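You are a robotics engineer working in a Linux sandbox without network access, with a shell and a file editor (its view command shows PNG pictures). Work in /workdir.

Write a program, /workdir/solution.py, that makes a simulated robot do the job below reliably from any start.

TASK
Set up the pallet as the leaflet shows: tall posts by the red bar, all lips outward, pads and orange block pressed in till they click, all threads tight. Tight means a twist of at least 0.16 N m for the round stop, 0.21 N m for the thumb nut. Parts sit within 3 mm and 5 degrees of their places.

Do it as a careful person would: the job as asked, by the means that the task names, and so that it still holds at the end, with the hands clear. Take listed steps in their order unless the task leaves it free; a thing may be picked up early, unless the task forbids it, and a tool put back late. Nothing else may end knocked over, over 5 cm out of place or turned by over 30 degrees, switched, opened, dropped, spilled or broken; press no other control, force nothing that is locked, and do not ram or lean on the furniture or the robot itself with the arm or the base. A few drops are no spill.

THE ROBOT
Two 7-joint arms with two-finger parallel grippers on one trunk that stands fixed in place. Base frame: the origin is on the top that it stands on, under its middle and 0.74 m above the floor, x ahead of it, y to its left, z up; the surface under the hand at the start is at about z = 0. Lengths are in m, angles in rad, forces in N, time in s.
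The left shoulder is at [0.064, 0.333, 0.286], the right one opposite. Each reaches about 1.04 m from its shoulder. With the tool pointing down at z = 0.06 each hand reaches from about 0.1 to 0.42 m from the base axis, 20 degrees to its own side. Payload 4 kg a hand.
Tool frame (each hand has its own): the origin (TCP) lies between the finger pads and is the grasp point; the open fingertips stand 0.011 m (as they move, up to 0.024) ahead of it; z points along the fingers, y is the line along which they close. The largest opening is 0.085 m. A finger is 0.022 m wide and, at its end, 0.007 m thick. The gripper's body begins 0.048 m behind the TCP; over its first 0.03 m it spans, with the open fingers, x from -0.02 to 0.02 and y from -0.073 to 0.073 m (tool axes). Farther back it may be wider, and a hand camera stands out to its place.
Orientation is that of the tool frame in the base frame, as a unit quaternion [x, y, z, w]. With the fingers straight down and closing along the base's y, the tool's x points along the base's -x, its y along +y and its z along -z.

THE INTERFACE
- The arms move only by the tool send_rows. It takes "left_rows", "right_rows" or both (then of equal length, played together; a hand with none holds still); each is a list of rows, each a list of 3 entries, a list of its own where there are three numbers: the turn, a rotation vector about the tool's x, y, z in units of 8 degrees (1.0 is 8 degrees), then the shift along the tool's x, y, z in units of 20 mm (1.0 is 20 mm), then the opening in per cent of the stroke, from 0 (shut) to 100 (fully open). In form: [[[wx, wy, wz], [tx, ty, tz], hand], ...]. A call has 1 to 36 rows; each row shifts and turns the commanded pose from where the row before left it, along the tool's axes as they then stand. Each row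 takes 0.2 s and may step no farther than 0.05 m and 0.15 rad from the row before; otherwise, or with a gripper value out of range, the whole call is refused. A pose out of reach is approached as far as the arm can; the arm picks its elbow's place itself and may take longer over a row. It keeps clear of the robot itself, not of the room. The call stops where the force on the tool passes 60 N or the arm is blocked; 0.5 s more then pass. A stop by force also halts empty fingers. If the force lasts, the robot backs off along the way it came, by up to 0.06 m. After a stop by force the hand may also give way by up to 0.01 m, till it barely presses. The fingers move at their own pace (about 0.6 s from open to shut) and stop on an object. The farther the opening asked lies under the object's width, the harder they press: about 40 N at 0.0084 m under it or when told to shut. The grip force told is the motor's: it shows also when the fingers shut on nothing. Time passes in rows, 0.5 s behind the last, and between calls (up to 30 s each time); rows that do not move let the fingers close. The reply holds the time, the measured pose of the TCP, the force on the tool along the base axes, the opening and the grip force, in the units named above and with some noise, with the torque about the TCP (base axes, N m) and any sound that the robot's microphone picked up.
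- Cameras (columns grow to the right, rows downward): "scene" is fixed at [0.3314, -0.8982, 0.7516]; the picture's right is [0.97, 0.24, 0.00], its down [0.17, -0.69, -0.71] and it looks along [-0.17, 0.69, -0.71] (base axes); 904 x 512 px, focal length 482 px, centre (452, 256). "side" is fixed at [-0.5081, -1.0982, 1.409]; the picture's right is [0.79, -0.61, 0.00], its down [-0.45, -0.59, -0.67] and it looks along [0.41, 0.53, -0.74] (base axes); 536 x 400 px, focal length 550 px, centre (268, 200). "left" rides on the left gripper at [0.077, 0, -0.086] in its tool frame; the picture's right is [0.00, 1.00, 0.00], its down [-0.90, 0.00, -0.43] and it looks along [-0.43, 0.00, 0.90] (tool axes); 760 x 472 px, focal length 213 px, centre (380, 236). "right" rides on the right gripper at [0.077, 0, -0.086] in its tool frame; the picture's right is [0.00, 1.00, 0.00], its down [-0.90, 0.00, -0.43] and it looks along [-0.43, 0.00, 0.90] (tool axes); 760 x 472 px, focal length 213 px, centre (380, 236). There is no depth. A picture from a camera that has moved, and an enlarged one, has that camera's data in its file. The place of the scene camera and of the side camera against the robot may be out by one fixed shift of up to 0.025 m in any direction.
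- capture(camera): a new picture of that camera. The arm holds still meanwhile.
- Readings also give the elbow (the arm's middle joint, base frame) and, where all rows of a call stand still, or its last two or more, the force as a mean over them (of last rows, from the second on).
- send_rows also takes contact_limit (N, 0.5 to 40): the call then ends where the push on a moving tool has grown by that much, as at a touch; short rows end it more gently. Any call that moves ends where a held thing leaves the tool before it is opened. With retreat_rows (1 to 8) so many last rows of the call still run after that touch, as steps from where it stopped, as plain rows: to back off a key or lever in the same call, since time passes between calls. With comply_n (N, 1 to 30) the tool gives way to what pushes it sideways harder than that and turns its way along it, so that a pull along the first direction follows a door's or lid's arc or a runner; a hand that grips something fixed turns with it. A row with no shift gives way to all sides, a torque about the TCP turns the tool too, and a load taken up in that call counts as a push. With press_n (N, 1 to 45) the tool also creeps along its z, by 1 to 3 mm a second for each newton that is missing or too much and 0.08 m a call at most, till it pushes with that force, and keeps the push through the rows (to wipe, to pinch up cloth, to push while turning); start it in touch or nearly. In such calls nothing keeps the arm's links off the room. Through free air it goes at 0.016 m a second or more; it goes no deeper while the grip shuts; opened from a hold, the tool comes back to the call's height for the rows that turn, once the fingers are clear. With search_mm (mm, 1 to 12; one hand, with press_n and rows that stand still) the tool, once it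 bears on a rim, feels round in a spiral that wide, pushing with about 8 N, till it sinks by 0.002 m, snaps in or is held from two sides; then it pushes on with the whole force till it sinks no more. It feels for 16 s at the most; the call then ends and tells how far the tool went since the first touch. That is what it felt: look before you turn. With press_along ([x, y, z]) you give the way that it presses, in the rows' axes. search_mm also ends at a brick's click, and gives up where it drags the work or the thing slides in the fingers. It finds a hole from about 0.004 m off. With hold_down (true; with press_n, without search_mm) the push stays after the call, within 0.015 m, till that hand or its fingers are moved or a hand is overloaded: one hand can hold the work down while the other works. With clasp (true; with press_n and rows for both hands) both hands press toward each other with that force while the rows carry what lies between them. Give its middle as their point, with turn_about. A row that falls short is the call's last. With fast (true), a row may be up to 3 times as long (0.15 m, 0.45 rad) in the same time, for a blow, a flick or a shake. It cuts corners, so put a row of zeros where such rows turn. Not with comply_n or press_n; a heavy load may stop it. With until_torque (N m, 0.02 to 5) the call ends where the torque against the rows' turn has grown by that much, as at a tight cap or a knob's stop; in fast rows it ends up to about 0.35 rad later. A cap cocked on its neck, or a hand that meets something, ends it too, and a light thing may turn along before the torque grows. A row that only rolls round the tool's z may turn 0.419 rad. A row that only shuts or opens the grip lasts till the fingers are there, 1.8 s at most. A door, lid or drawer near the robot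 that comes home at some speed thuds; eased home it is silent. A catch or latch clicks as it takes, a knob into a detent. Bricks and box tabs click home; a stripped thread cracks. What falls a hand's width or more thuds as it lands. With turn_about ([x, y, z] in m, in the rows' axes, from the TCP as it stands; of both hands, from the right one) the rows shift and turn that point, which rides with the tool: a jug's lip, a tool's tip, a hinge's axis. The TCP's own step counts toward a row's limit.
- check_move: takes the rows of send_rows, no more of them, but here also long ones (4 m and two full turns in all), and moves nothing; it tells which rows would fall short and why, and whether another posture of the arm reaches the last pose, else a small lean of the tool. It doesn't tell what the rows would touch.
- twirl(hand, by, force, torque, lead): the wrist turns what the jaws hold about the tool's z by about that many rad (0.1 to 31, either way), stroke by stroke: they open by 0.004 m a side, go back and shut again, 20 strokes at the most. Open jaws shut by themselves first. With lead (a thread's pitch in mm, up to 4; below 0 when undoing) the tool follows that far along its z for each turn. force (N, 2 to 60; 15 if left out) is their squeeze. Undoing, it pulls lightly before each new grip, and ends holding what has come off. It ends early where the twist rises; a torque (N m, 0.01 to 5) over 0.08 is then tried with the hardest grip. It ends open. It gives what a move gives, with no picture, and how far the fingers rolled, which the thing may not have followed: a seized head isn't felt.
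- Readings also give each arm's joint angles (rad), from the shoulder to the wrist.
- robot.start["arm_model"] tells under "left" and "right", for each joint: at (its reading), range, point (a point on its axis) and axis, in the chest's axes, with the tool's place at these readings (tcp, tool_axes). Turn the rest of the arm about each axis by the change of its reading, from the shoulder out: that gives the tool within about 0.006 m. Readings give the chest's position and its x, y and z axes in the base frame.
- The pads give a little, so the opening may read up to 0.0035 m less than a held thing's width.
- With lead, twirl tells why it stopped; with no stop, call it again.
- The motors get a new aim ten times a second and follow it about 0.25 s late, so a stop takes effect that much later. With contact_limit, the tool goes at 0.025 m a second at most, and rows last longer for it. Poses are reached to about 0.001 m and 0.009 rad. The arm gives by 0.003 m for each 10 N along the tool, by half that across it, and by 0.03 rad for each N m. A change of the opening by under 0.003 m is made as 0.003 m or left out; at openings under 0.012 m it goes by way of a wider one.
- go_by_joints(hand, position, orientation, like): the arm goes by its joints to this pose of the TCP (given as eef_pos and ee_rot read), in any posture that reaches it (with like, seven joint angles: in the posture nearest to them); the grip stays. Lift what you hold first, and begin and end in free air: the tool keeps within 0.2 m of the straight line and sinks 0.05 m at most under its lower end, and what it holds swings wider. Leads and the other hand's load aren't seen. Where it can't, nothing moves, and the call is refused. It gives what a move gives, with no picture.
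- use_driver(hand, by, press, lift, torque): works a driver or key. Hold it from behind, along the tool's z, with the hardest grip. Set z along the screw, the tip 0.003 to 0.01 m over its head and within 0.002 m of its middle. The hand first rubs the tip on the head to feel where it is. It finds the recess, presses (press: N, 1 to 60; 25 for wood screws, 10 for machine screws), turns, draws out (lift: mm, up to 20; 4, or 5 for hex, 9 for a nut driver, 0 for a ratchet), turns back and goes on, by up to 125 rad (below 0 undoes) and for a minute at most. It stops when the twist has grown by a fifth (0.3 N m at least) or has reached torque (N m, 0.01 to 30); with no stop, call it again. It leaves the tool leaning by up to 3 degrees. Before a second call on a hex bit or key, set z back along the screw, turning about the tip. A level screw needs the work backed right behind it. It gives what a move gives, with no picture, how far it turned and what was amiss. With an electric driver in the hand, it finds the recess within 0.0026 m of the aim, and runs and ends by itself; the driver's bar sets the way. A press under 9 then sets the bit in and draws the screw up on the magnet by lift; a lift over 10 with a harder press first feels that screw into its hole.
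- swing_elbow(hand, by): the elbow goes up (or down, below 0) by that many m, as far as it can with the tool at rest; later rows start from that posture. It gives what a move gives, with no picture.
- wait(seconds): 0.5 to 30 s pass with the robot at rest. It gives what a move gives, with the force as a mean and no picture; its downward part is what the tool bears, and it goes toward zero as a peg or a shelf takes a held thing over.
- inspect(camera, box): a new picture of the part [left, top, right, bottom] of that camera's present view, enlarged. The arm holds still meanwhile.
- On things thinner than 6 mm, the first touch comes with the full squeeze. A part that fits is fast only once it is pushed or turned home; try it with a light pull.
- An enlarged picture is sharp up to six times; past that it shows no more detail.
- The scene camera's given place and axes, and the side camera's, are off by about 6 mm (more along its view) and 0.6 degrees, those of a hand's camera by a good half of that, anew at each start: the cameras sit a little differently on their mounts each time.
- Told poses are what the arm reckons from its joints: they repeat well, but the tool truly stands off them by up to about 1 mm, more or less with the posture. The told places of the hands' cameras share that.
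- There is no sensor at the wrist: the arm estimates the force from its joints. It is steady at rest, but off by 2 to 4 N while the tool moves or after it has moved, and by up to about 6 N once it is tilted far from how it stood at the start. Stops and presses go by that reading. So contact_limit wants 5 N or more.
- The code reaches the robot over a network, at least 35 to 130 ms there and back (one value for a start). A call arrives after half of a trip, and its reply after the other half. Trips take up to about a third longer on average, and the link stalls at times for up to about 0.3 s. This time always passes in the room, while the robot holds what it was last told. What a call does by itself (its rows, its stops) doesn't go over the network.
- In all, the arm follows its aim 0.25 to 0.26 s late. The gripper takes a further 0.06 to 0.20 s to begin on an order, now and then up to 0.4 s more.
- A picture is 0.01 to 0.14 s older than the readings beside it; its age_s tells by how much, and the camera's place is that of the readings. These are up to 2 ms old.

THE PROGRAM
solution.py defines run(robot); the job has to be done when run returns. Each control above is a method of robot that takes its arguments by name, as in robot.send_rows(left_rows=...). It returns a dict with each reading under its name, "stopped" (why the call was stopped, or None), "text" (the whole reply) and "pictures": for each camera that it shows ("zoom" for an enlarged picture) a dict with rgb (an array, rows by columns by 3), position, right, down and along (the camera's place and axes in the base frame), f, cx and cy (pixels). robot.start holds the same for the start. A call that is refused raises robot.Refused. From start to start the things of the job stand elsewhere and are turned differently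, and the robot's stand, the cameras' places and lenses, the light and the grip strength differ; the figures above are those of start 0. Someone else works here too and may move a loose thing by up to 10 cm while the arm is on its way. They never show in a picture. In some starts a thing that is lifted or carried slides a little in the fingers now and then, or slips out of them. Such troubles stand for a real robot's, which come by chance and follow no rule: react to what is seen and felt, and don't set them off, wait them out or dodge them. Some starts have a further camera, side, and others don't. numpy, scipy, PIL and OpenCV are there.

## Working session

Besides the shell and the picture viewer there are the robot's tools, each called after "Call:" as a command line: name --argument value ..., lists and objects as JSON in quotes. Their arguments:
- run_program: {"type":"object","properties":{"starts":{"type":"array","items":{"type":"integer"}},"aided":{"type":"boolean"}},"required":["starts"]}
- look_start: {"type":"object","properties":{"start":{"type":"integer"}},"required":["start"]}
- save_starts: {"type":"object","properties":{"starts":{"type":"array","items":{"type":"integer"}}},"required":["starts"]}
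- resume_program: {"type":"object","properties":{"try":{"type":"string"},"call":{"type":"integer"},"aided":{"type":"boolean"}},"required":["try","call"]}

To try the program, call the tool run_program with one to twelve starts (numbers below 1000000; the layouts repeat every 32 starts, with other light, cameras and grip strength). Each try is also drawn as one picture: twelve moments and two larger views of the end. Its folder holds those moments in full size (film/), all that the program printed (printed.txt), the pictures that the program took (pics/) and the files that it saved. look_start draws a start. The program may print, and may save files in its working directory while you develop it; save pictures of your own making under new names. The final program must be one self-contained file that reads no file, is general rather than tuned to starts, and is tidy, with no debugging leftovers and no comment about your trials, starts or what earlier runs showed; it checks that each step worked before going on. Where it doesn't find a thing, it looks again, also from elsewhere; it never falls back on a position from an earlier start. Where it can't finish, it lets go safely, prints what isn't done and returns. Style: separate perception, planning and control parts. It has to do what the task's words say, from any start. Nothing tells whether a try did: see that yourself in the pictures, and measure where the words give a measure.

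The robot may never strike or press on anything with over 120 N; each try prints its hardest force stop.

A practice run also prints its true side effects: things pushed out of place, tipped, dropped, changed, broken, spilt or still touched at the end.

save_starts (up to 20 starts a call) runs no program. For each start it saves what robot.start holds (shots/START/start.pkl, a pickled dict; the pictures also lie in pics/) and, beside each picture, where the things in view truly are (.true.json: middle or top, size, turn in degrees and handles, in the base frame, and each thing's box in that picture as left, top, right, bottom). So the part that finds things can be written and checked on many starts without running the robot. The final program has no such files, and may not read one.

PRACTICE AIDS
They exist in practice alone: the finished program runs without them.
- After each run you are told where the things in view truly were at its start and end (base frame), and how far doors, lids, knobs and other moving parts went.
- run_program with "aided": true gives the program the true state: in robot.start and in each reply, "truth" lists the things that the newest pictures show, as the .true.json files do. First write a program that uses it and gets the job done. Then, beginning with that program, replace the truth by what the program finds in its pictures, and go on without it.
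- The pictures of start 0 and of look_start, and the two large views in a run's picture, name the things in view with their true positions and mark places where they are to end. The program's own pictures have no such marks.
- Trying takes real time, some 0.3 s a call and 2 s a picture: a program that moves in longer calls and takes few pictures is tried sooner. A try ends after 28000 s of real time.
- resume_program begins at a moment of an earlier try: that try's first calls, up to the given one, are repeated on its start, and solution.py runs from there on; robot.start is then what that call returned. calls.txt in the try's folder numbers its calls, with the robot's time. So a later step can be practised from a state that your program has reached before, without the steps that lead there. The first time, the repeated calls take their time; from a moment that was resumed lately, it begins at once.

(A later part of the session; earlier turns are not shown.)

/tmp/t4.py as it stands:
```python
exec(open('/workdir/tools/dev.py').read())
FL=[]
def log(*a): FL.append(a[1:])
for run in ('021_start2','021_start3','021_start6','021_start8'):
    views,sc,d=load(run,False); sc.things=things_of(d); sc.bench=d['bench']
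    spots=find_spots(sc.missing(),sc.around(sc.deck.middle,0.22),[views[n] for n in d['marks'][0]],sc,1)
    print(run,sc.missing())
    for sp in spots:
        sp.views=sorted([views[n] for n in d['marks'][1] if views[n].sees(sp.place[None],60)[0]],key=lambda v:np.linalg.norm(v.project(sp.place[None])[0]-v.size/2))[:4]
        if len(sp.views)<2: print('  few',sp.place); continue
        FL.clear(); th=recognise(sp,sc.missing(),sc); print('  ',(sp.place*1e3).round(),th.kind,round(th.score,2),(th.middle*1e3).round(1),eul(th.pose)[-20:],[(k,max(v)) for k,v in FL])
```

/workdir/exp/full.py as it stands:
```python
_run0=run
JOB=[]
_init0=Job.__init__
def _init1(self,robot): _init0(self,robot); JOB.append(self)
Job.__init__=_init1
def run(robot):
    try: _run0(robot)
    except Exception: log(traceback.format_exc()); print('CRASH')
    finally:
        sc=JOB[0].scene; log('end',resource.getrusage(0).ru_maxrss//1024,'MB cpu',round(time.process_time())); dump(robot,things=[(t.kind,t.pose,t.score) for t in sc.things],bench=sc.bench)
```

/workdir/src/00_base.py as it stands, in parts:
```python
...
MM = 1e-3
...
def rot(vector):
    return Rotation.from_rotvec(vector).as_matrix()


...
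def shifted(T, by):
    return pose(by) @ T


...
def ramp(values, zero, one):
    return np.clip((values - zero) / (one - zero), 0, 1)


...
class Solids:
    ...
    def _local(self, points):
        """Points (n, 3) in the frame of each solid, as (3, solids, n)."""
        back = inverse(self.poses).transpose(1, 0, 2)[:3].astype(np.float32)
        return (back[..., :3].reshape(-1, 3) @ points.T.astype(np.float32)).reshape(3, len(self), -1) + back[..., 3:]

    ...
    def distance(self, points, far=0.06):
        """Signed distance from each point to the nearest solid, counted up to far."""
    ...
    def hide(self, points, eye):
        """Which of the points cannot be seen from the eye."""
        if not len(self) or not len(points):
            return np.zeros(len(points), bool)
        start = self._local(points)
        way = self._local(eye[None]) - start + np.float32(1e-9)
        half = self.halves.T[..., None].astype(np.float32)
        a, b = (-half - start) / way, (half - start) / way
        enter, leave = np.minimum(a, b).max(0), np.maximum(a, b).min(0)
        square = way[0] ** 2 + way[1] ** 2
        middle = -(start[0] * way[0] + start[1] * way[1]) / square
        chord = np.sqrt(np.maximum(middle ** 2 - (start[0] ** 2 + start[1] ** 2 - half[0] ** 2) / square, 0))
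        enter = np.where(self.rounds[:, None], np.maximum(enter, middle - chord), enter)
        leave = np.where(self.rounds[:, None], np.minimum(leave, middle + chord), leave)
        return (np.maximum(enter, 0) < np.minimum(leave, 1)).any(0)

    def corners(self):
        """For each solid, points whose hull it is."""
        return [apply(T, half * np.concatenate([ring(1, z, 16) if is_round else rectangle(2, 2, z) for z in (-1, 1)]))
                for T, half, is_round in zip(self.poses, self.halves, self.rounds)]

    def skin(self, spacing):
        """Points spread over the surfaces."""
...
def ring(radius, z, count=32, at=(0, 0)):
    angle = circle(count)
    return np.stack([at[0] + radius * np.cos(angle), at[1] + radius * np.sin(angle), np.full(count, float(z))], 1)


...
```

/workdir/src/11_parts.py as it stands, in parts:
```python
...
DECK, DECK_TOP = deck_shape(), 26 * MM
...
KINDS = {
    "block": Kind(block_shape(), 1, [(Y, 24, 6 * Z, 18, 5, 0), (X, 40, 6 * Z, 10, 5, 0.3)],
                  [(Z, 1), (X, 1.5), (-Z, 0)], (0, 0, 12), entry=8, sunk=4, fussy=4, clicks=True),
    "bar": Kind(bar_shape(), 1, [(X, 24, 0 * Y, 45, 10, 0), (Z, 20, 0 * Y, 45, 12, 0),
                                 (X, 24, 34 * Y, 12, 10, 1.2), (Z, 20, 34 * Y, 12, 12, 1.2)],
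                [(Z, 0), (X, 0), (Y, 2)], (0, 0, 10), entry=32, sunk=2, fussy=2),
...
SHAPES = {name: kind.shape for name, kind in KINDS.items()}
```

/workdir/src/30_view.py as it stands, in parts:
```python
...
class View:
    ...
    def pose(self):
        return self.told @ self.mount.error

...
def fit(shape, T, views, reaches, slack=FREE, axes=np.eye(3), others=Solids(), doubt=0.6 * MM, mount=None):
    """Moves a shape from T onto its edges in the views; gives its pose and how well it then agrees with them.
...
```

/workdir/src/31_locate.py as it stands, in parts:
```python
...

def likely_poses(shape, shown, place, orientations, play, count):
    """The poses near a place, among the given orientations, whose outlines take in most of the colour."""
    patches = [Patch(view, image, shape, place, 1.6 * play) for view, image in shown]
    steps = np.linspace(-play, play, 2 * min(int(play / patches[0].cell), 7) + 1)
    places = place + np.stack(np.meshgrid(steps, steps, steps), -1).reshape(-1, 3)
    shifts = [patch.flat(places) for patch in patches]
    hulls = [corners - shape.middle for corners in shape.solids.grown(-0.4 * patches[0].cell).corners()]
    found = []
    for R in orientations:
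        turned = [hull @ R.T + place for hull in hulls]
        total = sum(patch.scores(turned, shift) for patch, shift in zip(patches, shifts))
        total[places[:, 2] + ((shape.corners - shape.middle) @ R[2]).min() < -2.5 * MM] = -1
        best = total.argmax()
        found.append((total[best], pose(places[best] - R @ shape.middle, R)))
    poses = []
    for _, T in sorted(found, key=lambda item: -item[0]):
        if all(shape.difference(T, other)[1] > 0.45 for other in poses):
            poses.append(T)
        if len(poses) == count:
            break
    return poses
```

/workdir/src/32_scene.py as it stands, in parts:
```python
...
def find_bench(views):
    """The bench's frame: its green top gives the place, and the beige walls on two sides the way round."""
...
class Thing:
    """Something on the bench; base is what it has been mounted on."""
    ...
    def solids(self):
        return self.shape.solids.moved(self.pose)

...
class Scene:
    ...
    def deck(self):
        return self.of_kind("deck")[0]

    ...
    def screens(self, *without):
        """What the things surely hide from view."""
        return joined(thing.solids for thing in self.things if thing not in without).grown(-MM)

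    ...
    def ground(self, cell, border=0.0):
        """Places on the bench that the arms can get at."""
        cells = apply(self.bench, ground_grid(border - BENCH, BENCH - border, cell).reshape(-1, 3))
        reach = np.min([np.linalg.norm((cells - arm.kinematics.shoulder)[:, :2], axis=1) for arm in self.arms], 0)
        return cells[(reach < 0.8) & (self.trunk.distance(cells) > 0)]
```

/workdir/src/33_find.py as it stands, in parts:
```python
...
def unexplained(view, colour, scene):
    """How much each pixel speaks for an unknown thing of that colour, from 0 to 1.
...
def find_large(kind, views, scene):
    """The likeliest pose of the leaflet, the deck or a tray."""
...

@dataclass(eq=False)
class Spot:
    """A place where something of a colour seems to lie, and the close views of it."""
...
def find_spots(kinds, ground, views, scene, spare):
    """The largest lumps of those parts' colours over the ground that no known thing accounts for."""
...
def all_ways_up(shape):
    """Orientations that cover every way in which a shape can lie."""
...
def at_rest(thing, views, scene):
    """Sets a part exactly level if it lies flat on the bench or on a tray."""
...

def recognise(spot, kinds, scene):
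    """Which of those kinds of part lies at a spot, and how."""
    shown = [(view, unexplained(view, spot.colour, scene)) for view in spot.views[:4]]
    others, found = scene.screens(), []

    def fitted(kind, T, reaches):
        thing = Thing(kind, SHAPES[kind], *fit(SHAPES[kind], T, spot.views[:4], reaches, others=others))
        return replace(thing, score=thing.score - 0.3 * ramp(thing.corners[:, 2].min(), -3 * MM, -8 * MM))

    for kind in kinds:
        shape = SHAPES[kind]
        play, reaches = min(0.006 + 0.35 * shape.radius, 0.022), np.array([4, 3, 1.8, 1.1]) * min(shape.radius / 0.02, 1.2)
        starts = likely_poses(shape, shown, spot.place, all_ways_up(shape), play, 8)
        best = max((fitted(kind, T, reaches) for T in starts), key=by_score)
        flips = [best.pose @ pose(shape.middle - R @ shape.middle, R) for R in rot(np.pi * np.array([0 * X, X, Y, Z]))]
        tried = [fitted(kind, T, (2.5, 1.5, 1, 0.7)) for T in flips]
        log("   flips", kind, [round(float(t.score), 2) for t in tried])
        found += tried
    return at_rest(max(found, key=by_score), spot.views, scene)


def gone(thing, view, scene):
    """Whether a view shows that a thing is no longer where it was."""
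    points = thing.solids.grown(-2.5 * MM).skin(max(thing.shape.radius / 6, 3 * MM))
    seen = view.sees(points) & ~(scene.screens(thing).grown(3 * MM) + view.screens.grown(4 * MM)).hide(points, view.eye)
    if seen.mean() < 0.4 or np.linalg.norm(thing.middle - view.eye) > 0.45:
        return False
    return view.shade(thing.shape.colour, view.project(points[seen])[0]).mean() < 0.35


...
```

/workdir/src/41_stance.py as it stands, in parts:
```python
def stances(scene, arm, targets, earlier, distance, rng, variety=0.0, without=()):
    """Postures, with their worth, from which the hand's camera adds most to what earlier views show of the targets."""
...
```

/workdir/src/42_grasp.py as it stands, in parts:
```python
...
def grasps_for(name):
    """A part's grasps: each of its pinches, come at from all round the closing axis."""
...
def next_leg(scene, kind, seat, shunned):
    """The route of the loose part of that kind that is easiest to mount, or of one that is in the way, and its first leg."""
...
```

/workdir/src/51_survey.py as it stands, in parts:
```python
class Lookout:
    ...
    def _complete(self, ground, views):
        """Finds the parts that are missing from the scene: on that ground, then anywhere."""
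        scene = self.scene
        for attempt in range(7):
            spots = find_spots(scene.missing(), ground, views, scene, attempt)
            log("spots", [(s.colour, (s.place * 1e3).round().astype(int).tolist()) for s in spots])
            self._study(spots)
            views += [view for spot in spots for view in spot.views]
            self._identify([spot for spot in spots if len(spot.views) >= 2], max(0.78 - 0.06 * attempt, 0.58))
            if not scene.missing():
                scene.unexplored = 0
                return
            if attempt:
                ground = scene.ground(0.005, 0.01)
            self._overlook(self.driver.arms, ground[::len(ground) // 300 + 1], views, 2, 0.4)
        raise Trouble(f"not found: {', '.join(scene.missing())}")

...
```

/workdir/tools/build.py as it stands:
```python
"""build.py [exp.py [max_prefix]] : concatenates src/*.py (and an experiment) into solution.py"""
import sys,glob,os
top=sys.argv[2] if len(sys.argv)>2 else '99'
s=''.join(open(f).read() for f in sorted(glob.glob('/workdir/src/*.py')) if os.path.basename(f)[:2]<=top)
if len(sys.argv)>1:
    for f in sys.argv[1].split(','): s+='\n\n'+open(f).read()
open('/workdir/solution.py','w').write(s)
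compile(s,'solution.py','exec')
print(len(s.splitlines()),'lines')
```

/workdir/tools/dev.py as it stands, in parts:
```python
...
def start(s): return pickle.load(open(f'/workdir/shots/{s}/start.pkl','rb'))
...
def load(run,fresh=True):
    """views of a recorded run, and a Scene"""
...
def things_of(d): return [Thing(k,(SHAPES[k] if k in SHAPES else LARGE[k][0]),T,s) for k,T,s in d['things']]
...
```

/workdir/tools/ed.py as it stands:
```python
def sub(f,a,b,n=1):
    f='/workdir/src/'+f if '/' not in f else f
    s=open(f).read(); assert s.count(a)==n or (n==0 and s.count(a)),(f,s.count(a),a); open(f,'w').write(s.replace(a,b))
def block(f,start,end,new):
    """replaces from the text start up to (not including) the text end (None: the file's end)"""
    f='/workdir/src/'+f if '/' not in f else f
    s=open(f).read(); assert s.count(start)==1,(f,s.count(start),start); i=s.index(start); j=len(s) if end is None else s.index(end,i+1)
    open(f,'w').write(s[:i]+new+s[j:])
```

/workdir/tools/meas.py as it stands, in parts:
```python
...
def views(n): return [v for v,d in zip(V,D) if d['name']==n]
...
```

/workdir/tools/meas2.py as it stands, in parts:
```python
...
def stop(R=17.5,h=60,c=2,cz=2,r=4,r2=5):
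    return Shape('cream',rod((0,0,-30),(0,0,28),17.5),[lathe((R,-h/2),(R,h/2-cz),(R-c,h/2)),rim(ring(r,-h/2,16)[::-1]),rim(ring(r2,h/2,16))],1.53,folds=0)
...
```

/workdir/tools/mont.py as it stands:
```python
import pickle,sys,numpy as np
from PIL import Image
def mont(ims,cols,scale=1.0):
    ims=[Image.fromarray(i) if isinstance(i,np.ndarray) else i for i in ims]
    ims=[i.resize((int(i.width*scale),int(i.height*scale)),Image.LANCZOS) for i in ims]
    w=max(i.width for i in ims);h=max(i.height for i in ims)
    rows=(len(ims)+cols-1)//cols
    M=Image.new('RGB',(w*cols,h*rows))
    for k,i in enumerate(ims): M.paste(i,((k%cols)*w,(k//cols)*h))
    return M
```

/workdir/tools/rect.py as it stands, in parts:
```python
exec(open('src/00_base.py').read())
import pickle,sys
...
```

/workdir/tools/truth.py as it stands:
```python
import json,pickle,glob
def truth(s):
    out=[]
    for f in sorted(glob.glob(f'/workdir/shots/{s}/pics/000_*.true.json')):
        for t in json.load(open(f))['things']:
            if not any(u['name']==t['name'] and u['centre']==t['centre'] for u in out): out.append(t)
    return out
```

```bash
cd /workdir && export PYTHONPATH=$PYTHONPATH:tools OMP_NUM_THREADS=1; python3 - <<'EOF'
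from ed import *
f='31_locate.py'
sub(f,'def likely_poses(shape, shown, place, orientations, play, count):\n    """The poses near a place, among the given orientations, whose outlines take in most of the colour."""',
'def likely_poses(shape, shown, place, orientations, play, floor, count):\n    """The poses near a place and over a floor, in the given orientations, whose outlines take in most of the colour."""')
sub(f,'''        total[places[:, 2] + ((shape.corners - shape.middle) @ R[2]).min() < -2.5 * MM] = -1
''','''        lowest = min(((shape.corners - shape.middle) @ R[2]).min(), (hulls[0] @ R[2]).min() - floor)
        total[places[:, 2] + lowest < -2.5 * MM] = -1
''')
block('33_find.py','def recognise(','def gone(','''def recognise(spot, kinds, scene):
    """Which of those kinds of part lies at a spot, and how."""
    shown = [(view, unexplained(view, spot.colour, scene)) for view in spot.views[:4]]
    others, found, rng = scene.screens(), [], np.random.default_rng(0)
    floor = DECK_TOP * (scene.deck.solids.distance(ring(0.015, 0.02, 8, spot.place[:2])).max() < 0)

    def fitted(kind, T, reaches):
        thing = Thing(kind, SHAPES[kind], *fit(SHAPES[kind], T, spot.views[:4], reaches, others=others))
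        depth = -min(thing.corners[:, 2].min(), others.distance(thing.solids[:1].skin(0.01)).min() - MM)
        return replace(thing, score=thing.score - 0.3 * ramp(depth, 3 * MM, 8 * MM))

    for count, jitter in ((8, 0), (24, 3 * MM)):
        for kind in kinds:
            shape = SHAPES[kind]
            play, reaches = min(0.006 + 0.35 * shape.radius, 0.022), np.array([4, 3, 1.8, 1.1]) * min(shape.radius / 0.02, 1.2)
            starts = likely_poses(shape, shown, spot.place, all_ways_up(shape), play, floor, count)
            starts += [shifted(T, rng.normal(0, jitter, 3)) for T in starts[:8] * 2 if jitter]
            best = max((fitted(kind, T, reaches) for T in starts), key=by_score)
            flips = [best.pose @ pose(shape.middle - R @ shape.middle, R) for R in rot(np.pi * np.array([0 * X, X, Y, Z]))]
            tried = [fitted(kind, T, (2.5, 1.5, 1, 0.7)) for T in flips]
            log("   flips", kind, [round(float(t.score), 2) for t in tried])
            found += tried
        if max(found, key=by_score).score > SURE:
            break
    return at_rest(max(found, key=by_score), spot.views, scene)


''')
sub('33_find.py','''@dataclass(eq=False)
class Spot:''','''SURE = 0.78


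@dataclass(eq=False)
class Spot:''')
sub('51_survey.py','max(0.78 - 0.06 * attempt, 0.58)','max(SURE - 0.06 * attempt, 0.58)')
EOF
time python3 /tmp/t4.py
```

```text
021_start2 ['stop', 'tall post']
   [287. 288.  54.] tall post 0.86 [288.1 283.4  68. ]  -0.    -0.  -125.7] [('stop', 0.36), ('tall post', 0.91)]
   [288. 135.  48.] stop 0.92 [279.  136.5  45.7] ][-90.    7.1 -53. ] [('stop', 0.92), ('tall post', 0.35)]
   [327. 317.  52.] tall post 0.37 [303.4 293.6  53.3] ][ -0.    0.  101.8] [('stop', 0.19), ('tall post', 0.34), ('stop', 0.26), ('tall post', 0.37)]
021_start3 ['tall post', 'short post']
   [302. -96.  55.] short post 0.87 [ 308.7 -100.9   57. ]   38. ][-0. -0. 76.] [('tall post', 0.55), ('short post', 0.88)]
   [ 341. -236.   57.] tall post 0.88 [ 338.5 -231.1   68. ] ][  0.    0.  -95.3] [('tall post', 0.88), ('short post', 0.43)]
   [ 257. -118.   51.] short post 0.23 [281.6 -98.   49.1] ][-90.   -0.   87.7] [('tall post', 0.22), ('short post', 0.21), ('tall post', 0.22), ('short post', 0.23)]
021_start6 ['stop', 'tall post']
   [307.  82.  53.] tall post 0.64 [300.6  83.   60. ] ][180.   -0.  106.8] [('stop', 0.27), ('tall post', 0.65), ('stop', 0.35), ('tall post', 0.65)]
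   [168. 126.  52.] stop 0.84 [162.5 121.7  43.5] ][ 90.    8.2 111.4] [('stop', 0.84), ('tall post', 0.19)]
   [220. 161.  61.] tall post 0.32 [195.3 140.1  62.8] ][ 48.5   1.9 142.4] [('stop', 0.27), ('tall post', 0.32), ('stop', 0.21), ('tall post', 0.32)]
021_start8 ['stop', 'short post']
   [202. 188.  52.] stop 0.9 [204.3 185.   43.5] ][-90.    1.1 135. ] [('stop', 0.9), ('short post', 0.36)]
   [251.  49.  52.] short post 0.86 [249.   46.2  57. ] 8. ][  0.   0. -90.] [('stop', 0.28), ('short post', 0.57), ('stop', 0.31), ('short post', 0.86)]
   [160. 156.  47.] stop 0.33 [182.9 165.   43.5] ][-90.   33.3 -48.7] [('stop', 0.29), ('short post', 0.31), ('stop', 0.36), ('short post', 0.33)]
real	0m56.121s
user	0m55.325s
sys	0m0.444s
```

```bash
cd /workdir && export PYTHONPATH=$PYTHONPATH:tools OMP_NUM_THREADS=1; python3 - <<'EOF'
from ed import *
sub('33_find.py','''            flips = [best.pose @ pose(shape.middle - R @ shape.middle, R) for R in rot(np.pi * np.array([0 * X, X, Y, Z]))]
''','''            body = shape.solids.poses[0, :3, 3]
            flips = [best.pose @ pose(body - R @ body, R) for R in rot(np.pi * np.array([0 * X, X, Y, Z]))]
''')
EOF
python3 /tmp/t4.py | awk '$5>0.5 || $6>0.5' | cut -c1-75; (python3 tools/rec.py all 015_start11 015_start17 > /tmp/a.txt &  python3 tools/rec.py all 013_start24 013_start19 > /tmp/b.txt; wait); cat /tmp/a.txt /tmp/b.txt | sed 's/np.float64//g' | cut -c1-100 | awk '/WRONG|few/ || $0 ~ / 0\.[0-7][0-9] /'; cat /tmp/a.txt /tmp/b.txt | wc -l
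```

```text
   [287. 288.  54.] tall post 0.86 [288.1 283.4  68. ]  -0.    -0.  -125.7]
   [288. 135.  48.] stop 0.92 [279.  136.5  45.7] ][-90.    7.1 -53. ] [('s
   [327. 317.  52.] tall post 0.37 [303.4 293.6  53.3] ][ -0.    0.  101.8]
021_start3 ['tall post', 'short post']
   [302. -96.  55.] short post 0.87 [ 308.7 -100.9   57. ]   38. ][-0. -0. 
   [ 341. -236.   57.] tall post 0.88 [ 338.5 -231.1   68. ] ][  0.    0.  
   [ 257. -118.   51.] short post 0.27 [281.3 -95.3  53.8] 1.5][49.5 -0.5 8
   [307.  82.  53.] tall post 0.9 [300.5  83.   68. ] 8. ][  0.   0. -73.] 
   [168. 126.  52.] stop 0.84 [162.5 121.7  43.5] ][ 90.    8.2 111.4] [('s
   [220. 161.  61.] tall post 0.32 [195.3 140.1  62.8] ][ 48.5   1.9 142.4]
   [202. 188.  52.] stop 0.9 [204.3 185.   43.5] ][-90.    1.1 135. ] [('st
   [251.  49.  52.] short post 0.86 [249.   46.2  57. ] 8. ][  0.   0. -90.
   [160. 156.  47.] stop 0.33 [182.9 165.   43.5] ][-90.   33.3 -48.7] [('s
11 stop OK 0.78 [-0.6 -0.7 -0.6] tilt 90/90 [0.79, 0.59, 0.29, 0.26] 4s
few views stop
52
```

```bash
cd /workdir && export PYTHONPATH=$PYTHONPATH:tools OMP_NUM_THREADS=1; cat > /tmp/t5.py <<'EOF'
exec(open('/workdir/tools/dev.py').read())
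import tracemalloc,resource
def log(*a): pass
views,sc,d=load('021_start6',False); sc.things=things_of(d); sc.bench=d['bench']; sc.unexplored=0
def peak(name,f):
    tracemalloc.start(); t=time.time(); r=f(); print(name,[x>>20 for x in tracemalloc.get_traced_memory()],round(time.time()-t,1)); tracemalloc.stop(); return r
peak('bench',lambda:find_bench(views[:3]))
peak('large',lambda:find_large('leaflet',views[4:28],sc))
peak('spots',lambda:find_spots(list(KINDS),sc.ground(0.005,0.01),views[4:36],sc,1))
peak('stances',lambda:stances(sc,sc.arms[0],sc.ground(0.05,0.04),[],0.5,np.random.default_rng(0)))
peak('grasps',lambda:grasps_for('tall post'))
peak('route',lambda:next_leg(sc,'short post',sc.deck.pose@pose((0.052,0.056,0)),[]))
peak('route',lambda:next_leg(sc,'bar',sc.deck.pose@pose((-0.128,0.0,0.01)),[]))
EOF
python3 /tmp/t5.py
```

```text
bench [22, 338] 0.9
large [49, 68] 3.9
spots [72, 140] 5.9
stances [0, 4] 0.4
grasps [0, 5] 0.2
route [0, 13] 6.2
route [1, 20] 1.8/workdir/src/42_grasp.py:279: UserWarning: Gimbal lock detected. Setting third angle to zero since it is not possible to uniquely determine all angles.
  legs.append((route, route.first_leg()))
```

```bash
cd /workdir && export PYTHONPATH=$PYTHONPATH:tools OMP_NUM_THREADS=1; python3 - <<'EOF'
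from ed import *
sub('00_base.py','''        start = self._local(points)
''','''        if len(points) > 4000:
            return np.concatenate([self.hide(half, eye) for half in np.array_split(points, 2)])
        start = self._local(points)
''')
EOF
python3 /tmp/t5.py 2>/dev/null | head -1; python3 tools/build.py exp/dbg.py,exp/full.py; : > /tmp/mon.txt
```

```text
bench [22, 42] 0.4
2456 lines
```

Call:
run_program --starts '[32,34,35,36,38,39,40,42]'

```text
start 32: the program ran to its end; ended at 1605 s after 774 calls; force stops 0; side effects: none; picture: runs/022_start32/film.png
truly, at the start (base frame, m): pallet deck middle [0.325, -0.088, 0.03], turned -95.0 degrees; tall post middle [0.482, 0.315, 0.017], turned 55.0 degrees; tall post middle [0.348, 0.183, 0.048], turned -98.0 degrees; short post middle [0.136, 0.194, 0.031], turned -44.0 degrees; short post middle [0.259, 0.196, 0.037], turned -98.0 degrees; end bar middle [0.327, -0.313, 0.024], turned 5.0 degrees; rest pad middle [0.228, -0.33, 0.015], turned -90.0 degrees; rest pad middle [0.228, -0.38, 0.015], turned -90.0 degrees; rest pad middle [0.228, -0.43, 0.015], turned -90.0 degrees; rest pad middle [0.248, -0.557, 0.009], turned -8.0 degrees; data block middle [0.455, -0.547, 0.01], turned -139.0 degrees; round stop middle [0.445, -0.419, 0.018], turned 101.0 degrees; thumb nut middle [0.191, -0.227, 0.009], turned 69.0 degrees; thumb nut middle [0.341, -0.458, 0.022], turned 129.0 degrees; bushes bin middle [0.663, -0.56, 0.363], turned -90.0 degrees; leaflet middle [0.552, -0.104, 0.133], turned -87.0 degrees
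truly, at the end (base frame, m): pallet deck middle [0.324, -0.087, 0.03], turned -94.0 degrees; tall post middle [0.274, -0.015, 0.056], turned 86.0 degrees; tall post middle [0.386, -0.024, 0.056], turned -94.0 degrees; short post middle [0.264, -0.135, 0.045], turned 86.0 degrees; short post middle [0.376, -0.144, 0.045], turned -94.0 degrees; end bar middle [0.334, 0.04, 0.036], turned 86.0 degrees; rest pad middle [0.277, -0.015, 0.08], turned -18.0 degrees; rest pad middle [0.373, -0.144, 0.058], turned 175.0 degrees; rest pad middle [0.267, -0.135, 0.058], turned 11.0 degrees; rest pad middle [0.383, -0.024, 0.08], turned -147.0 degrees; data block middle [0.325, -0.079, 0.028], turned -94.0 degrees; round stop middle [0.316, -0.199, 0.056], turned 39.0 degrees; thumb nut middle [0.306, 0.042, 0.054], turned -140.0 degrees; thumb nut middle [0.362, 0.038, 0.054], turned 87.0 degrees; dowels bin middle [0.663, 0.36, 0.363], turned -90.0 degrees; bushes bin middle [0.663, -0.56, 0.363], turned -90.0 degrees
The pallet is set up.

start 34: the program ran to its end; ended at 1530 s after 708 calls; force stops 0; side effects: none; picture: runs/022_start34/film.png
truly, at the start (base frame, m): pallet deck middle [0.285, 0.206, 0.03], turned -82.0 degrees; tall post middle [0.37, 0.64, 0.042], turned -126.0 degrees; tall post middle [0.357, 0.442, 0.048], turned -86.0 degrees; short post middle [0.228, 0.611, 0.031], turned 12.0 degrees; short post middle [0.057, 0.48, 0.031], turned -145.0 degrees; end bar middle [0.326, -0.013, 0.024], turned -111.0 degrees; rest pad middle [0.168, -0.036, 0.009], turned 100.0 degrees; rest pad middle [0.179, 0.017, 0.009], turned 27.0 degrees; rest pad middle [0.118, -0.093, 0.009], turned -43.0 degrees; rest pad middle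 [0.125, -0.143, 0.009], turned 21.0 degrees; data block middle [0.186, -0.245, 0.01], turned 47.0 degrees; round stop middle [0.415, -0.022, 0.018], turned 34.0 degrees; thumb nut middle [0.416, -0.124, 0.009], turned 157.0 degrees; thumb nut middle [0.142, 0.134, 0.009], turned 160.0 degrees; dowels bin middle [0.663, 0.66, 0.363], turned -90.0 degrees; leaflet middle [0.565, 0.246, 0.133], turned -83.0 degrees
truly, at the end (base frame, m): pallet deck middle [0.285, 0.206, 0.03], turned -81.0 degrees; tall post middle [0.219, 0.265, 0.056], turned 99.0 degrees; tall post middle [0.33, 0.281, 0.056], turned -82.0 degrees; short post middle [0.348, 0.163, 0.045], turned -81.0 degrees; short post middle [0.237, 0.146, 0.045], turned 98.0 degrees; end bar middle [0.266, 0.333, 0.036], turned -82.0 degrees; rest pad middle [0.168, -0.036, 0.009], turned 100.0 degrees; rest pad middle [0.222, 0.265, 0.08], turned -73.0 degrees; rest pad middle [0.345, 0.162, 0.058], turned 42.0 degrees; rest pad middle [0.327, 0.281, 0.08], turned -83.0 degrees; data block middle [0.283, 0.214, 0.028], turned -81.0 degrees; round stop middle [0.301, 0.095, 0.056], turned -117.0 degrees; thumb nut middle [0.238, 0.328, 0.054], turned 110.0 degrees; thumb nut middle [0.293, 0.336, 0.054], turned 111.0 degrees; bushes bin middle [0.663, -0.26, 0.363], turned -90.0 degrees
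Stopped: the pad could not be mounted.
Not done: pad.

start 35: the program ran to its end; ended at 1858 s after 927 calls; force stops 0; side effects: none; picture: runs/022_start35/film.png
truly, at the start (base frame, m): pallet deck middle [0.323, -0.175, 0.03], turned -92.0 degrees; tall post middle [0.143, 0.22, 0.042], turned -125.0 degrees; tall post middle [0.335, 0.045, 0.048], turned -90.0 degrees; short post middle [0.117, 0.147, 0.031], turned -175.0 degrees; short post middle [0.076, -0.128, 0.031], turned 76.0 degrees; end bar middle [0.341, -0.42, 0.024], turned -84.0 degrees; rest pad middle [0.166, -0.296, 0.009], turned -105.0 degrees; rest pad middle [0.255, -0.476, 0.015], turned -84.0 degrees; rest pad middle [0.203, -0.559, 0.009], turned -6.0 degrees; rest pad middle [0.174, -0.682, 0.009], turned 123.0 degrees; data block middle [0.331, -0.693, 0.01], turned 27.0 degrees; round stop middle [0.156, -0.497, 0.018], turned -167.0 degrees; thumb nut middle [0.157, -0.233, 0.009], turned 157.0 degrees; thumb nut middle [0.387, -0.487, 0.022], turned -137.0 degrees; leaflet middle [0.58, -0.122, 0.133], turned -92.0 degrees; dowels bin middle [0.663, 0.26, 0.363], turned -90.0 degrees
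truly, at the end (base frame, m): pallet deck middle [0.322, -0.174, 0.03], turned -92.0 degrees; tall post middle [0.268, -0.105, 0.056], turned 88.0 degrees; tall post middle [0.381, -0.108, 0.056], turned -92.0 degrees; short post middle [0.264, -0.225, 0.045], turned 88.0 degrees; short post middle [0.376, -0.228, 0.045], turned -92.0 degrees; end bar middle [0.327, -0.047, 0.036], turned -92.0 degrees; rest pad middle [0.271, -0.105, 0.08], turned -123.0 degrees; rest pad middle [0.267, -0.225, 0.058], turned 124.0 degrees; rest pad middle [0.378, -0.108, 0.08], turned -170.0 degrees; data block middle [0.322, -0.166, 0.028], turned -91.0 degrees; round stop middle [0.318, -0.286, 0.056], turned -94.0 degrees; thumb nut middle [0.355, -0.047, 0.054], turned 106.0 degrees; thumb nut middle [0.299, -0.045, 0.054], turned -165.0 degrees; dowels bin middle [0.663, 0.26, 0.363], turned -90.0 degrees
The pallet is set up.

start 36: the program ran to its end; ended at 1971 s after 961 calls; force stops 0; side effects: none; picture: runs/022_start36/film.png
truly, at the start (base frame, m): pallet deck middle [0.226, 0.16, 0.03], turned -98.0 degrees; tall post middle [0.237, 0.606, 0.042], turned 87.0 degrees; tall post middle [0.406, 0.481, 0.019], turned 121.0 degrees; short post middle [0.034, 0.472, 0.031], turned 69.0 degrees; short post middle [0.19, 0.398, 0.037], turned -92.0 degrees; end bar middle [0.308, -0.064, 0.024], turned 35.0 degrees; rest pad middle [0.139, -0.045, 0.009], turned 54.0 degrees; rest pad middle [0.052, -0.138, 0.009], turned 64.0 degrees; rest pad middle [0.178, -0.18, 0.015], turned -90.0 degrees; rest pad middle [0.207, -0.331, 0.009], turned 124.0 degrees; data block middle [0.259, -0.345, 0.01], turned 158.0 degrees; round stop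 middle [0.334, -0.291, 0.018], turned -120.0 degrees; thumb nut middle [0.108, -0.229, 0.009], turned 49.0 degrees; thumb nut middle [0.357, -0.142, 0.009], turned 83.0 degrees; leaflet middle [0.519, 0.181, 0.133], turned -105.0 degrees; bushes bin middle [0.613, -0.31, 0.363], turned -90.0 degrees
truly, at the end (base frame, m): pallet deck middle [0.226, 0.16, 0.03], turned -98.0 degrees; tall post middle [0.292, 0.22, 0.056], turned -98.0 degrees; tall post middle [0.18, 0.236, 0.056], turned 82.0 degrees; short post middle [0.163, 0.117, 0.045], turned 82.0 degrees; short post middle [0.274, 0.1, 0.045], turned -98.0 degrees; end bar middle [0.245, 0.287, 0.036], turned 81.0 degrees; rest pad middle [0.166, 0.117, 0.058], turned 77.0 degrees; rest pad middle [0.271, 0.101, 0.058], turned 131.0 degrees; rest pad middle [0.289, 0.22, 0.08], turned -171.0 degrees; rest pad middle [0.183, 0.236, 0.08], turned -179.0 degrees; data block middle [0.227, 0.168, 0.028], turned 82.0 degrees; round stop middle [0.21, 0.049, 0.056], turned 20.0 degrees; thumb nut middle [0.273, 0.283, 0.054], turned -125.0 degrees; thumb nut middle [0.217, 0.291, 0.054], turned 54.0 degrees; bushes bin middle [0.613, -0.31, 0.363], turned -90.0 degrees; dowels bin middle [0.613, 0.61, 0.363], turned -90.0 degrees
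The pallet is set up.

start 38: the program ran to its end; ended at 1965 s after 968 calls; force stops 0; side effects: none; picture: runs/022_start38/film.png
truly, at the start (base frame, m): pallet deck middle [0.228, 0.107, 0.03], turned 165.0 degrees; tall post middle [0.281, 0.529, 0.019], turned 26.0 degrees; tall post middle [0.38, 0.339, 0.048], turned -71.0 degrees; short post middle [0.181, 0.471, 0.017], turned 124.0 degrees; short post middle [0.138, 0.279, 0.031], turned 33.0 degrees; end bar middle [0.365, -0.197, 0.024], turned -104.0 degrees; rest pad middle [0.314, -0.062, 0.009], turned -120.0 degrees; rest pad middle [0.228, -0.23, 0.015], turned -90.0 degrees; rest pad middle [0.128, -0.274, 0.009], turned -89.0 degrees; rest pad middle [0.229, -0.414, 0.009], turned -79.0 degrees; data block middle [0.315, -0.42, 0.01], turned 180.0 degrees; round stop middle [0.15, -0.21, 0.018], turned 22.0 degrees; thumb nut middle [0.224, -0.305, 0.022], turned 114.0 degrees; thumb nut middle [0.435, -0.26, 0.009], turned -120.0 degrees; bushes bin middle [0.663, -0.41, 0.363], turned -90.0 degrees; leaflet middle [0.592, 0.138, 0.133], turned -79.0 degrees
truly, at the end (base frame, m): pallet deck middle [0.228, 0.107, 0.03], turned 165.0 degrees; tall post middle [0.309, 0.144, 0.056], turned -15.0 degrees; tall post middle [0.28, 0.036, 0.056], turned 165.0 degrees; short post middle [0.193, 0.174, 0.045], turned -15.0 degrees; short post middle [0.164, 0.066, 0.045], turned 166.0 degrees; end bar middle [0.352, 0.074, 0.036], turned 165.0 degrees; rest pad middle [0.192, 0.171, 0.058], turned 44.0 degrees; rest pad middle [0.308, 0.141, 0.08], turned -15.0 degrees; rest pad middle [0.281, 0.038, 0.08], turned 85.0 degrees; data block middle [0.236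, 0.105, 0.028], turned 166.0 degrees; round stop middle [0.12, 0.135, 0.056], turned -72.0 degrees; thumb nut middle [0.345, 0.047, 0.054], turned 127.0 degrees; thumb nut middle [0.359, 0.101, 0.054], turned 78.0 degrees; bushes bin middle [0.663, -0.41, 0.363], turned -90.0 degrees; dowels bin middle [0.663, 0.51, 0.363], turned -90.0 degrees
The pallet is set up.

start 39: the program ran to its end; ended at 1854 s after 880 calls; force stops 0; side effects: none; picture: runs/022_start39/film.png
truly, at the start (base frame, m): pallet deck middle [0.229, -0.004, 0.03], turned -76.0 degrees; tall post middle [0.35, 0.51, 0.019], turned -6.0 degrees; tall post middle [0.483, 0.32, 0.019], turned -78.0 degrees; short post middle [0.149, 0.416, 0.019], turned -105.0 degrees; short post middle [0.277, 0.287, 0.037], turned -81.0 degrees; end bar middle [0.32, -0.233, 0.024], turned -90.0 degrees; rest pad middle [0.167, -0.253, 0.009], turned -1.0 degrees; rest pad middle [0.228, -0.28, 0.015], turned -90.0 degrees; rest pad middle [0.14, -0.349, 0.009], turned -52.0 degrees; rest pad middle [0.184, -0.345, 0.009], turned -136.0 degrees; data block middle [0.308, -0.423, 0.01], turned 172.0 degrees; round stop middle [0.278, -0.477, 0.018], turned -111.0 degrees; thumb nut middle [0.405, -0.429, 0.009], turned -31.0 degrees; thumb nut middle [0.189, -0.436, 0.009], turned -19.0 degrees; bushes bin middle [0.663, -0.46, 0.363], turned -90.0 degrees; leaflet middle [0.515, 0.001, 0.133], turned -96.0 degrees
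truly, at the end (base frame, m): pallet deck middle [0.228, -0.004, 0.03], turned -75.0 degrees; tall post middle [0.265, 0.076, 0.056], turned -75.0 degrees; tall post middle [0.156, 0.047, 0.056], turned 105.0 degrees; short post middle [0.187, -0.069, 0.045], turned 105.0 degrees; short post middle [0.295, -0.041, 0.045], turned -75.0 degrees; end bar middle [0.196, 0.119, 0.036], turned -75.0 degrees; rest pad middle [0.262, 0.075, 0.08], turned 161.0 degrees; rest pad middle [0.159, 0.048, 0.08], turned 43.0 degrees; rest pad middle [0.19, -0.068, 0.058], turned 137.0 degrees; rest pad middle [0.292, -0.041, 0.058], turned -125.0 degrees; data block middle [0.226, 0.003, 0.028], turned 105.0 degrees; round stop middle [0.257, -0.113, 0.056], turned 86.0 degrees; thumb nut middle [0.168, 0.112, 0.054], turned 122.0 degrees; thumb nut middle [0.222, 0.127, 0.054], turned 167.0 degrees; bushes bin middle [0.663, -0.46, 0.363], turned -90.0 degrees; dowels bin middle [0.663, 0.46, 0.363], turned -90.0 degrees
The pallet is set up.

start 40: the program ran to its end; ended at 1574 s after 727 calls; force stops 0; side effects: none; picture: runs/022_start40/film.png
truly, at the start (base frame, m): pallet deck middle [0.243, 0.1, 0.03], turned -76.0 degrees; tall post middle [0.441, 0.53, 0.042], turned -91.0 degrees; tall post middle [0.432, 0.323, 0.042], turned -125.0 degrees; short post middle [0.264, 0.539, 0.031], turned -45.0 degrees; short post middle [0.245, 0.345, 0.037], turned -90.0 degrees; end bar middle [0.317, -0.147, 0.024], turned -90.0 degrees; rest pad middle [0.225, -0.143, 0.015], turned -90.0 degrees; rest pad middle [0.016, -0.078, 0.009], turned 166.0 degrees; rest pad middle [0.115, -0.181, 0.009], turned -36.0 degrees; rest pad middle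 [0.166, -0.328, 0.009], turned 100.0 degrees; data block middle [0.274, -0.39, 0.01], turned -48.0 degrees; round stop middle [0.417, -0.274, 0.018], turned -131.0 degrees; thumb nut middle [0.145, -0.307, 0.009], turned 138.0 degrees; thumb nut middle [0.424, -0.112, 0.009], turned -22.0 degrees; bushes bin middle [0.663, -0.36, 0.363], turned -90.0 degrees; leaflet middle [0.599, 0.07, 0.133], turned -85.0 degrees
truly, at the end (base frame, m): pallet deck middle [0.243, 0.1, 0.03], turned -76.0 degrees; tall post middle [0.281, 0.179, 0.056], turned -76.0 degrees; tall post middle [0.172, 0.153, 0.056], turned 104.0 degrees; short post middle [0.201, 0.036, 0.045], turned 104.0 degrees; short post middle [0.31, 0.062, 0.045], turned -76.0 degrees; end bar middle [0.213, 0.225, 0.036], turned -77.0 degrees; rest pad middle [0.278, 0.178, 0.08], turned -77.0 degrees; rest pad middle [0.307, 0.062, 0.058], turned -91.0 degrees; rest pad middle [0.175, 0.154, 0.08], turned 81.0 degrees; rest pad middle [0.166, -0.328, 0.009], turned 100.0 degrees; data block middle [0.241, 0.108, 0.028], turned 104.0 degrees; round stop middle [0.27, -0.009, 0.056], turned -32.0 degrees; thumb nut middle [0.185, 0.218, 0.054], turned 121.0 degrees; thumb nut middle [0.24, 0.231, 0.054], turned 122.0 degrees; bushes bin middle [0.663, -0.36, 0.363], turned -90.0 degrees; dowels bin middle [0.663, 0.56, 0.363], turned -90.0 degrees
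Stopped: the pad could not be mounted.
Not done: pad.

start 42: the program ran to its end; ended at 1786 s after 874 calls; force stops 0; side effects: none; picture: runs/022_start42/film.png
truly, at the start (base frame, m): pallet deck middle [0.236, 0.005, 0.03], turned -68.0 degrees; tall post middle [0.315, 0.357, 0.048], turned -78.0 degrees; tall post middle [0.411, 0.134, 0.042], turned -3.0 degrees; short post middle [0.227, 0.339, 0.036], turned -78.0 degrees; short post middle [0.245, 0.251, 0.037], turned -78.0 degrees; end bar middle [0.366, -0.24, 0.024], turned 156.0 degrees; rest pad middle [0.157, -0.23, 0.009], turned -4.0 degrees; rest pad middle [0.228, -0.28, 0.015], turned -90.0 degrees; rest pad middle [0.228, -0.33, 0.015], turned -90.0 degrees; rest pad middle [0.168, -0.357, 0.009], turned 146.0 degrees; data block middle [0.289, -0.464, 0.01], turned -174.0 degrees; round stop middle [0.435, -0.398, 0.018], turned 82.0 degrees; thumb nut middle [0.163, -0.279, 0.009], turned -135.0 degrees; thumb nut middle [0.229, -0.471, 0.009], turned 112.0 degrees; bushes bin middle [0.663, -0.46, 0.363], turned -90.0 degrees; leaflet middle [0.562, 0.033, 0.133], turned -86.0 degrees
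truly, at the end (base frame, m): pallet deck middle [0.235, 0.005, 0.03], turned -68.0 degrees; tall post middle [0.261, 0.089, 0.056], turned -68.0 degrees; tall post middle [0.157, 0.047, 0.056], turned 112.0 degrees; short post middle [0.203, -0.064, 0.045], turned 112.0 degrees; short post middle [0.307, -0.022, 0.045], turned -68.0 degrees; end bar middle [0.186, 0.124, 0.036], turned 112.0 degrees; rest pad middle [0.304, -0.023, 0.058], turned 148.0 degrees; rest pad middle [0.259, 0.088, 0.08], turned -65.0 degrees; rest pad middle [0.16, 0.049, 0.08], turned -144.0 degrees; rest pad middle [0.206, -0.063, 0.058], turned -147.0 degrees; data block middle [0.232, 0.013, 0.028], turned -68.0 degrees; round stop middle [0.277, -0.099, 0.056], turned 23.0 degrees; thumb nut middle [0.161, 0.113, 0.054], turned 129.0 degrees; thumb nut middle [0.213, 0.134, 0.054], turned -94.0 degrees; bushes bin middle [0.663, -0.46, 0.363], turned -90.0 degrees; dowels bin middle [0.663, 0.46, 0.363], turned -90.0 degrees
The pallet is set up.
```

```bash
cd /workdir && export PYTHONPATH=$PYTHONPATH:tools OMP_NUM_THREADS=1 && ls && ls runs 2>/dev/null | tail -20; cat tools/lg.py; wc -l src/*.py
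```

```text
exp
pics
runs
shots
solution.py
src
start0
tools
view
015_start5
015_start7
015_start9
016_start23
017_start23
018_start23
019_start23
020_start23
021_start2
021_start3
021_start6
021_start8
022_start32
022_start34
022_start35
022_start36
022_start38
022_start39
022_start40
022_start42
"""lg.py run [from to] [-a]: the log without the routine lines"""
import sys,re,glob
a=[x for x in sys.argv[1:] if not x.startswith('-')]; full='-a' in sys.argv
lo,hi=(float(a[1]),float(a[2])) if len(a)>2 else (0,1e9)
for d in sorted(glob.glob('/workdir/runs/'+a[0])):
  print('##',d.split('/')[-1]); t=0
  for l in open(d+'/log.txt'):
    m=re.match(r'(\d+)s/\d+ (.*)',l)
    if not m:
        if lo<=t<=hi: print(l.rstrip()[:200])
        continue
    t,r=int(m[1]),m[2]
    if not lo<=t<=hi: continue
    r=re.sub(r'\s+',' ',r).replace('[ ','[').replace(' ]',']').strip()
    w=r.split()
    if w[0]=='from' and '-h' not in sys.argv: continue
    if w[0]=='flips' and '-f' not in sys.argv: continue
    if w[0]=='hop' and w[-1]=='None' and float(w[3])<0.3 and float(w[5])<5: continue
    if r.startswith('twirl None') and '-t' not in sys.argv: continue
    if not full:
        sc=re.search(r' (-?[01]\.\d+) ',r); s=float(sc[1]) if sc else 1
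        if w[0] in('large','calibrated') and s>0.55 or w[0] in('found','confirm') and s>0.78: continue
        if w[0] in('in','locate','on') and s>0.7: continue
        if w[0] in('gripped','put','=====','spots','large?','firm') or r.startswith('descent None') or r.startswith('twirl the twist at the wrist rose'): continue
        if w[0]=='press' and 'search' not in r and r.endswith('None') and w[1]!='30': continue
        if w[0]=='stopped' and 'it sank' in r: continue
        r=re.sub(r'stopped in row \d+ \(\w+ hand\): ','',r).replace('; the commanded pose is now the measured one','').replace(', or is held from two sides','').replace("9 {'search_mm': 4}",'search')
        if w[0]=='plan' and float(re.search(r'cost (\S+)',r)[1])<10: continue
    print(t,r[:170])
   208 src/00_base.py
    79 src/10_shapes.py
   127 src/11_parts.py
    89 src/20_kin.py
    77 src/21_body.py
   244 src/30_view.py
    53 src/31_locate.py
   119 src/32_scene.py
   231 src/33_find.py
   136 src/40_space.py
    33 src/41_stance.py
   291 src/42_grasp.py
   173 src/50_control.py
   185 src/51_survey.py
   259 src/52_handle.py
   117 src/53_job.py
  2421 total
```

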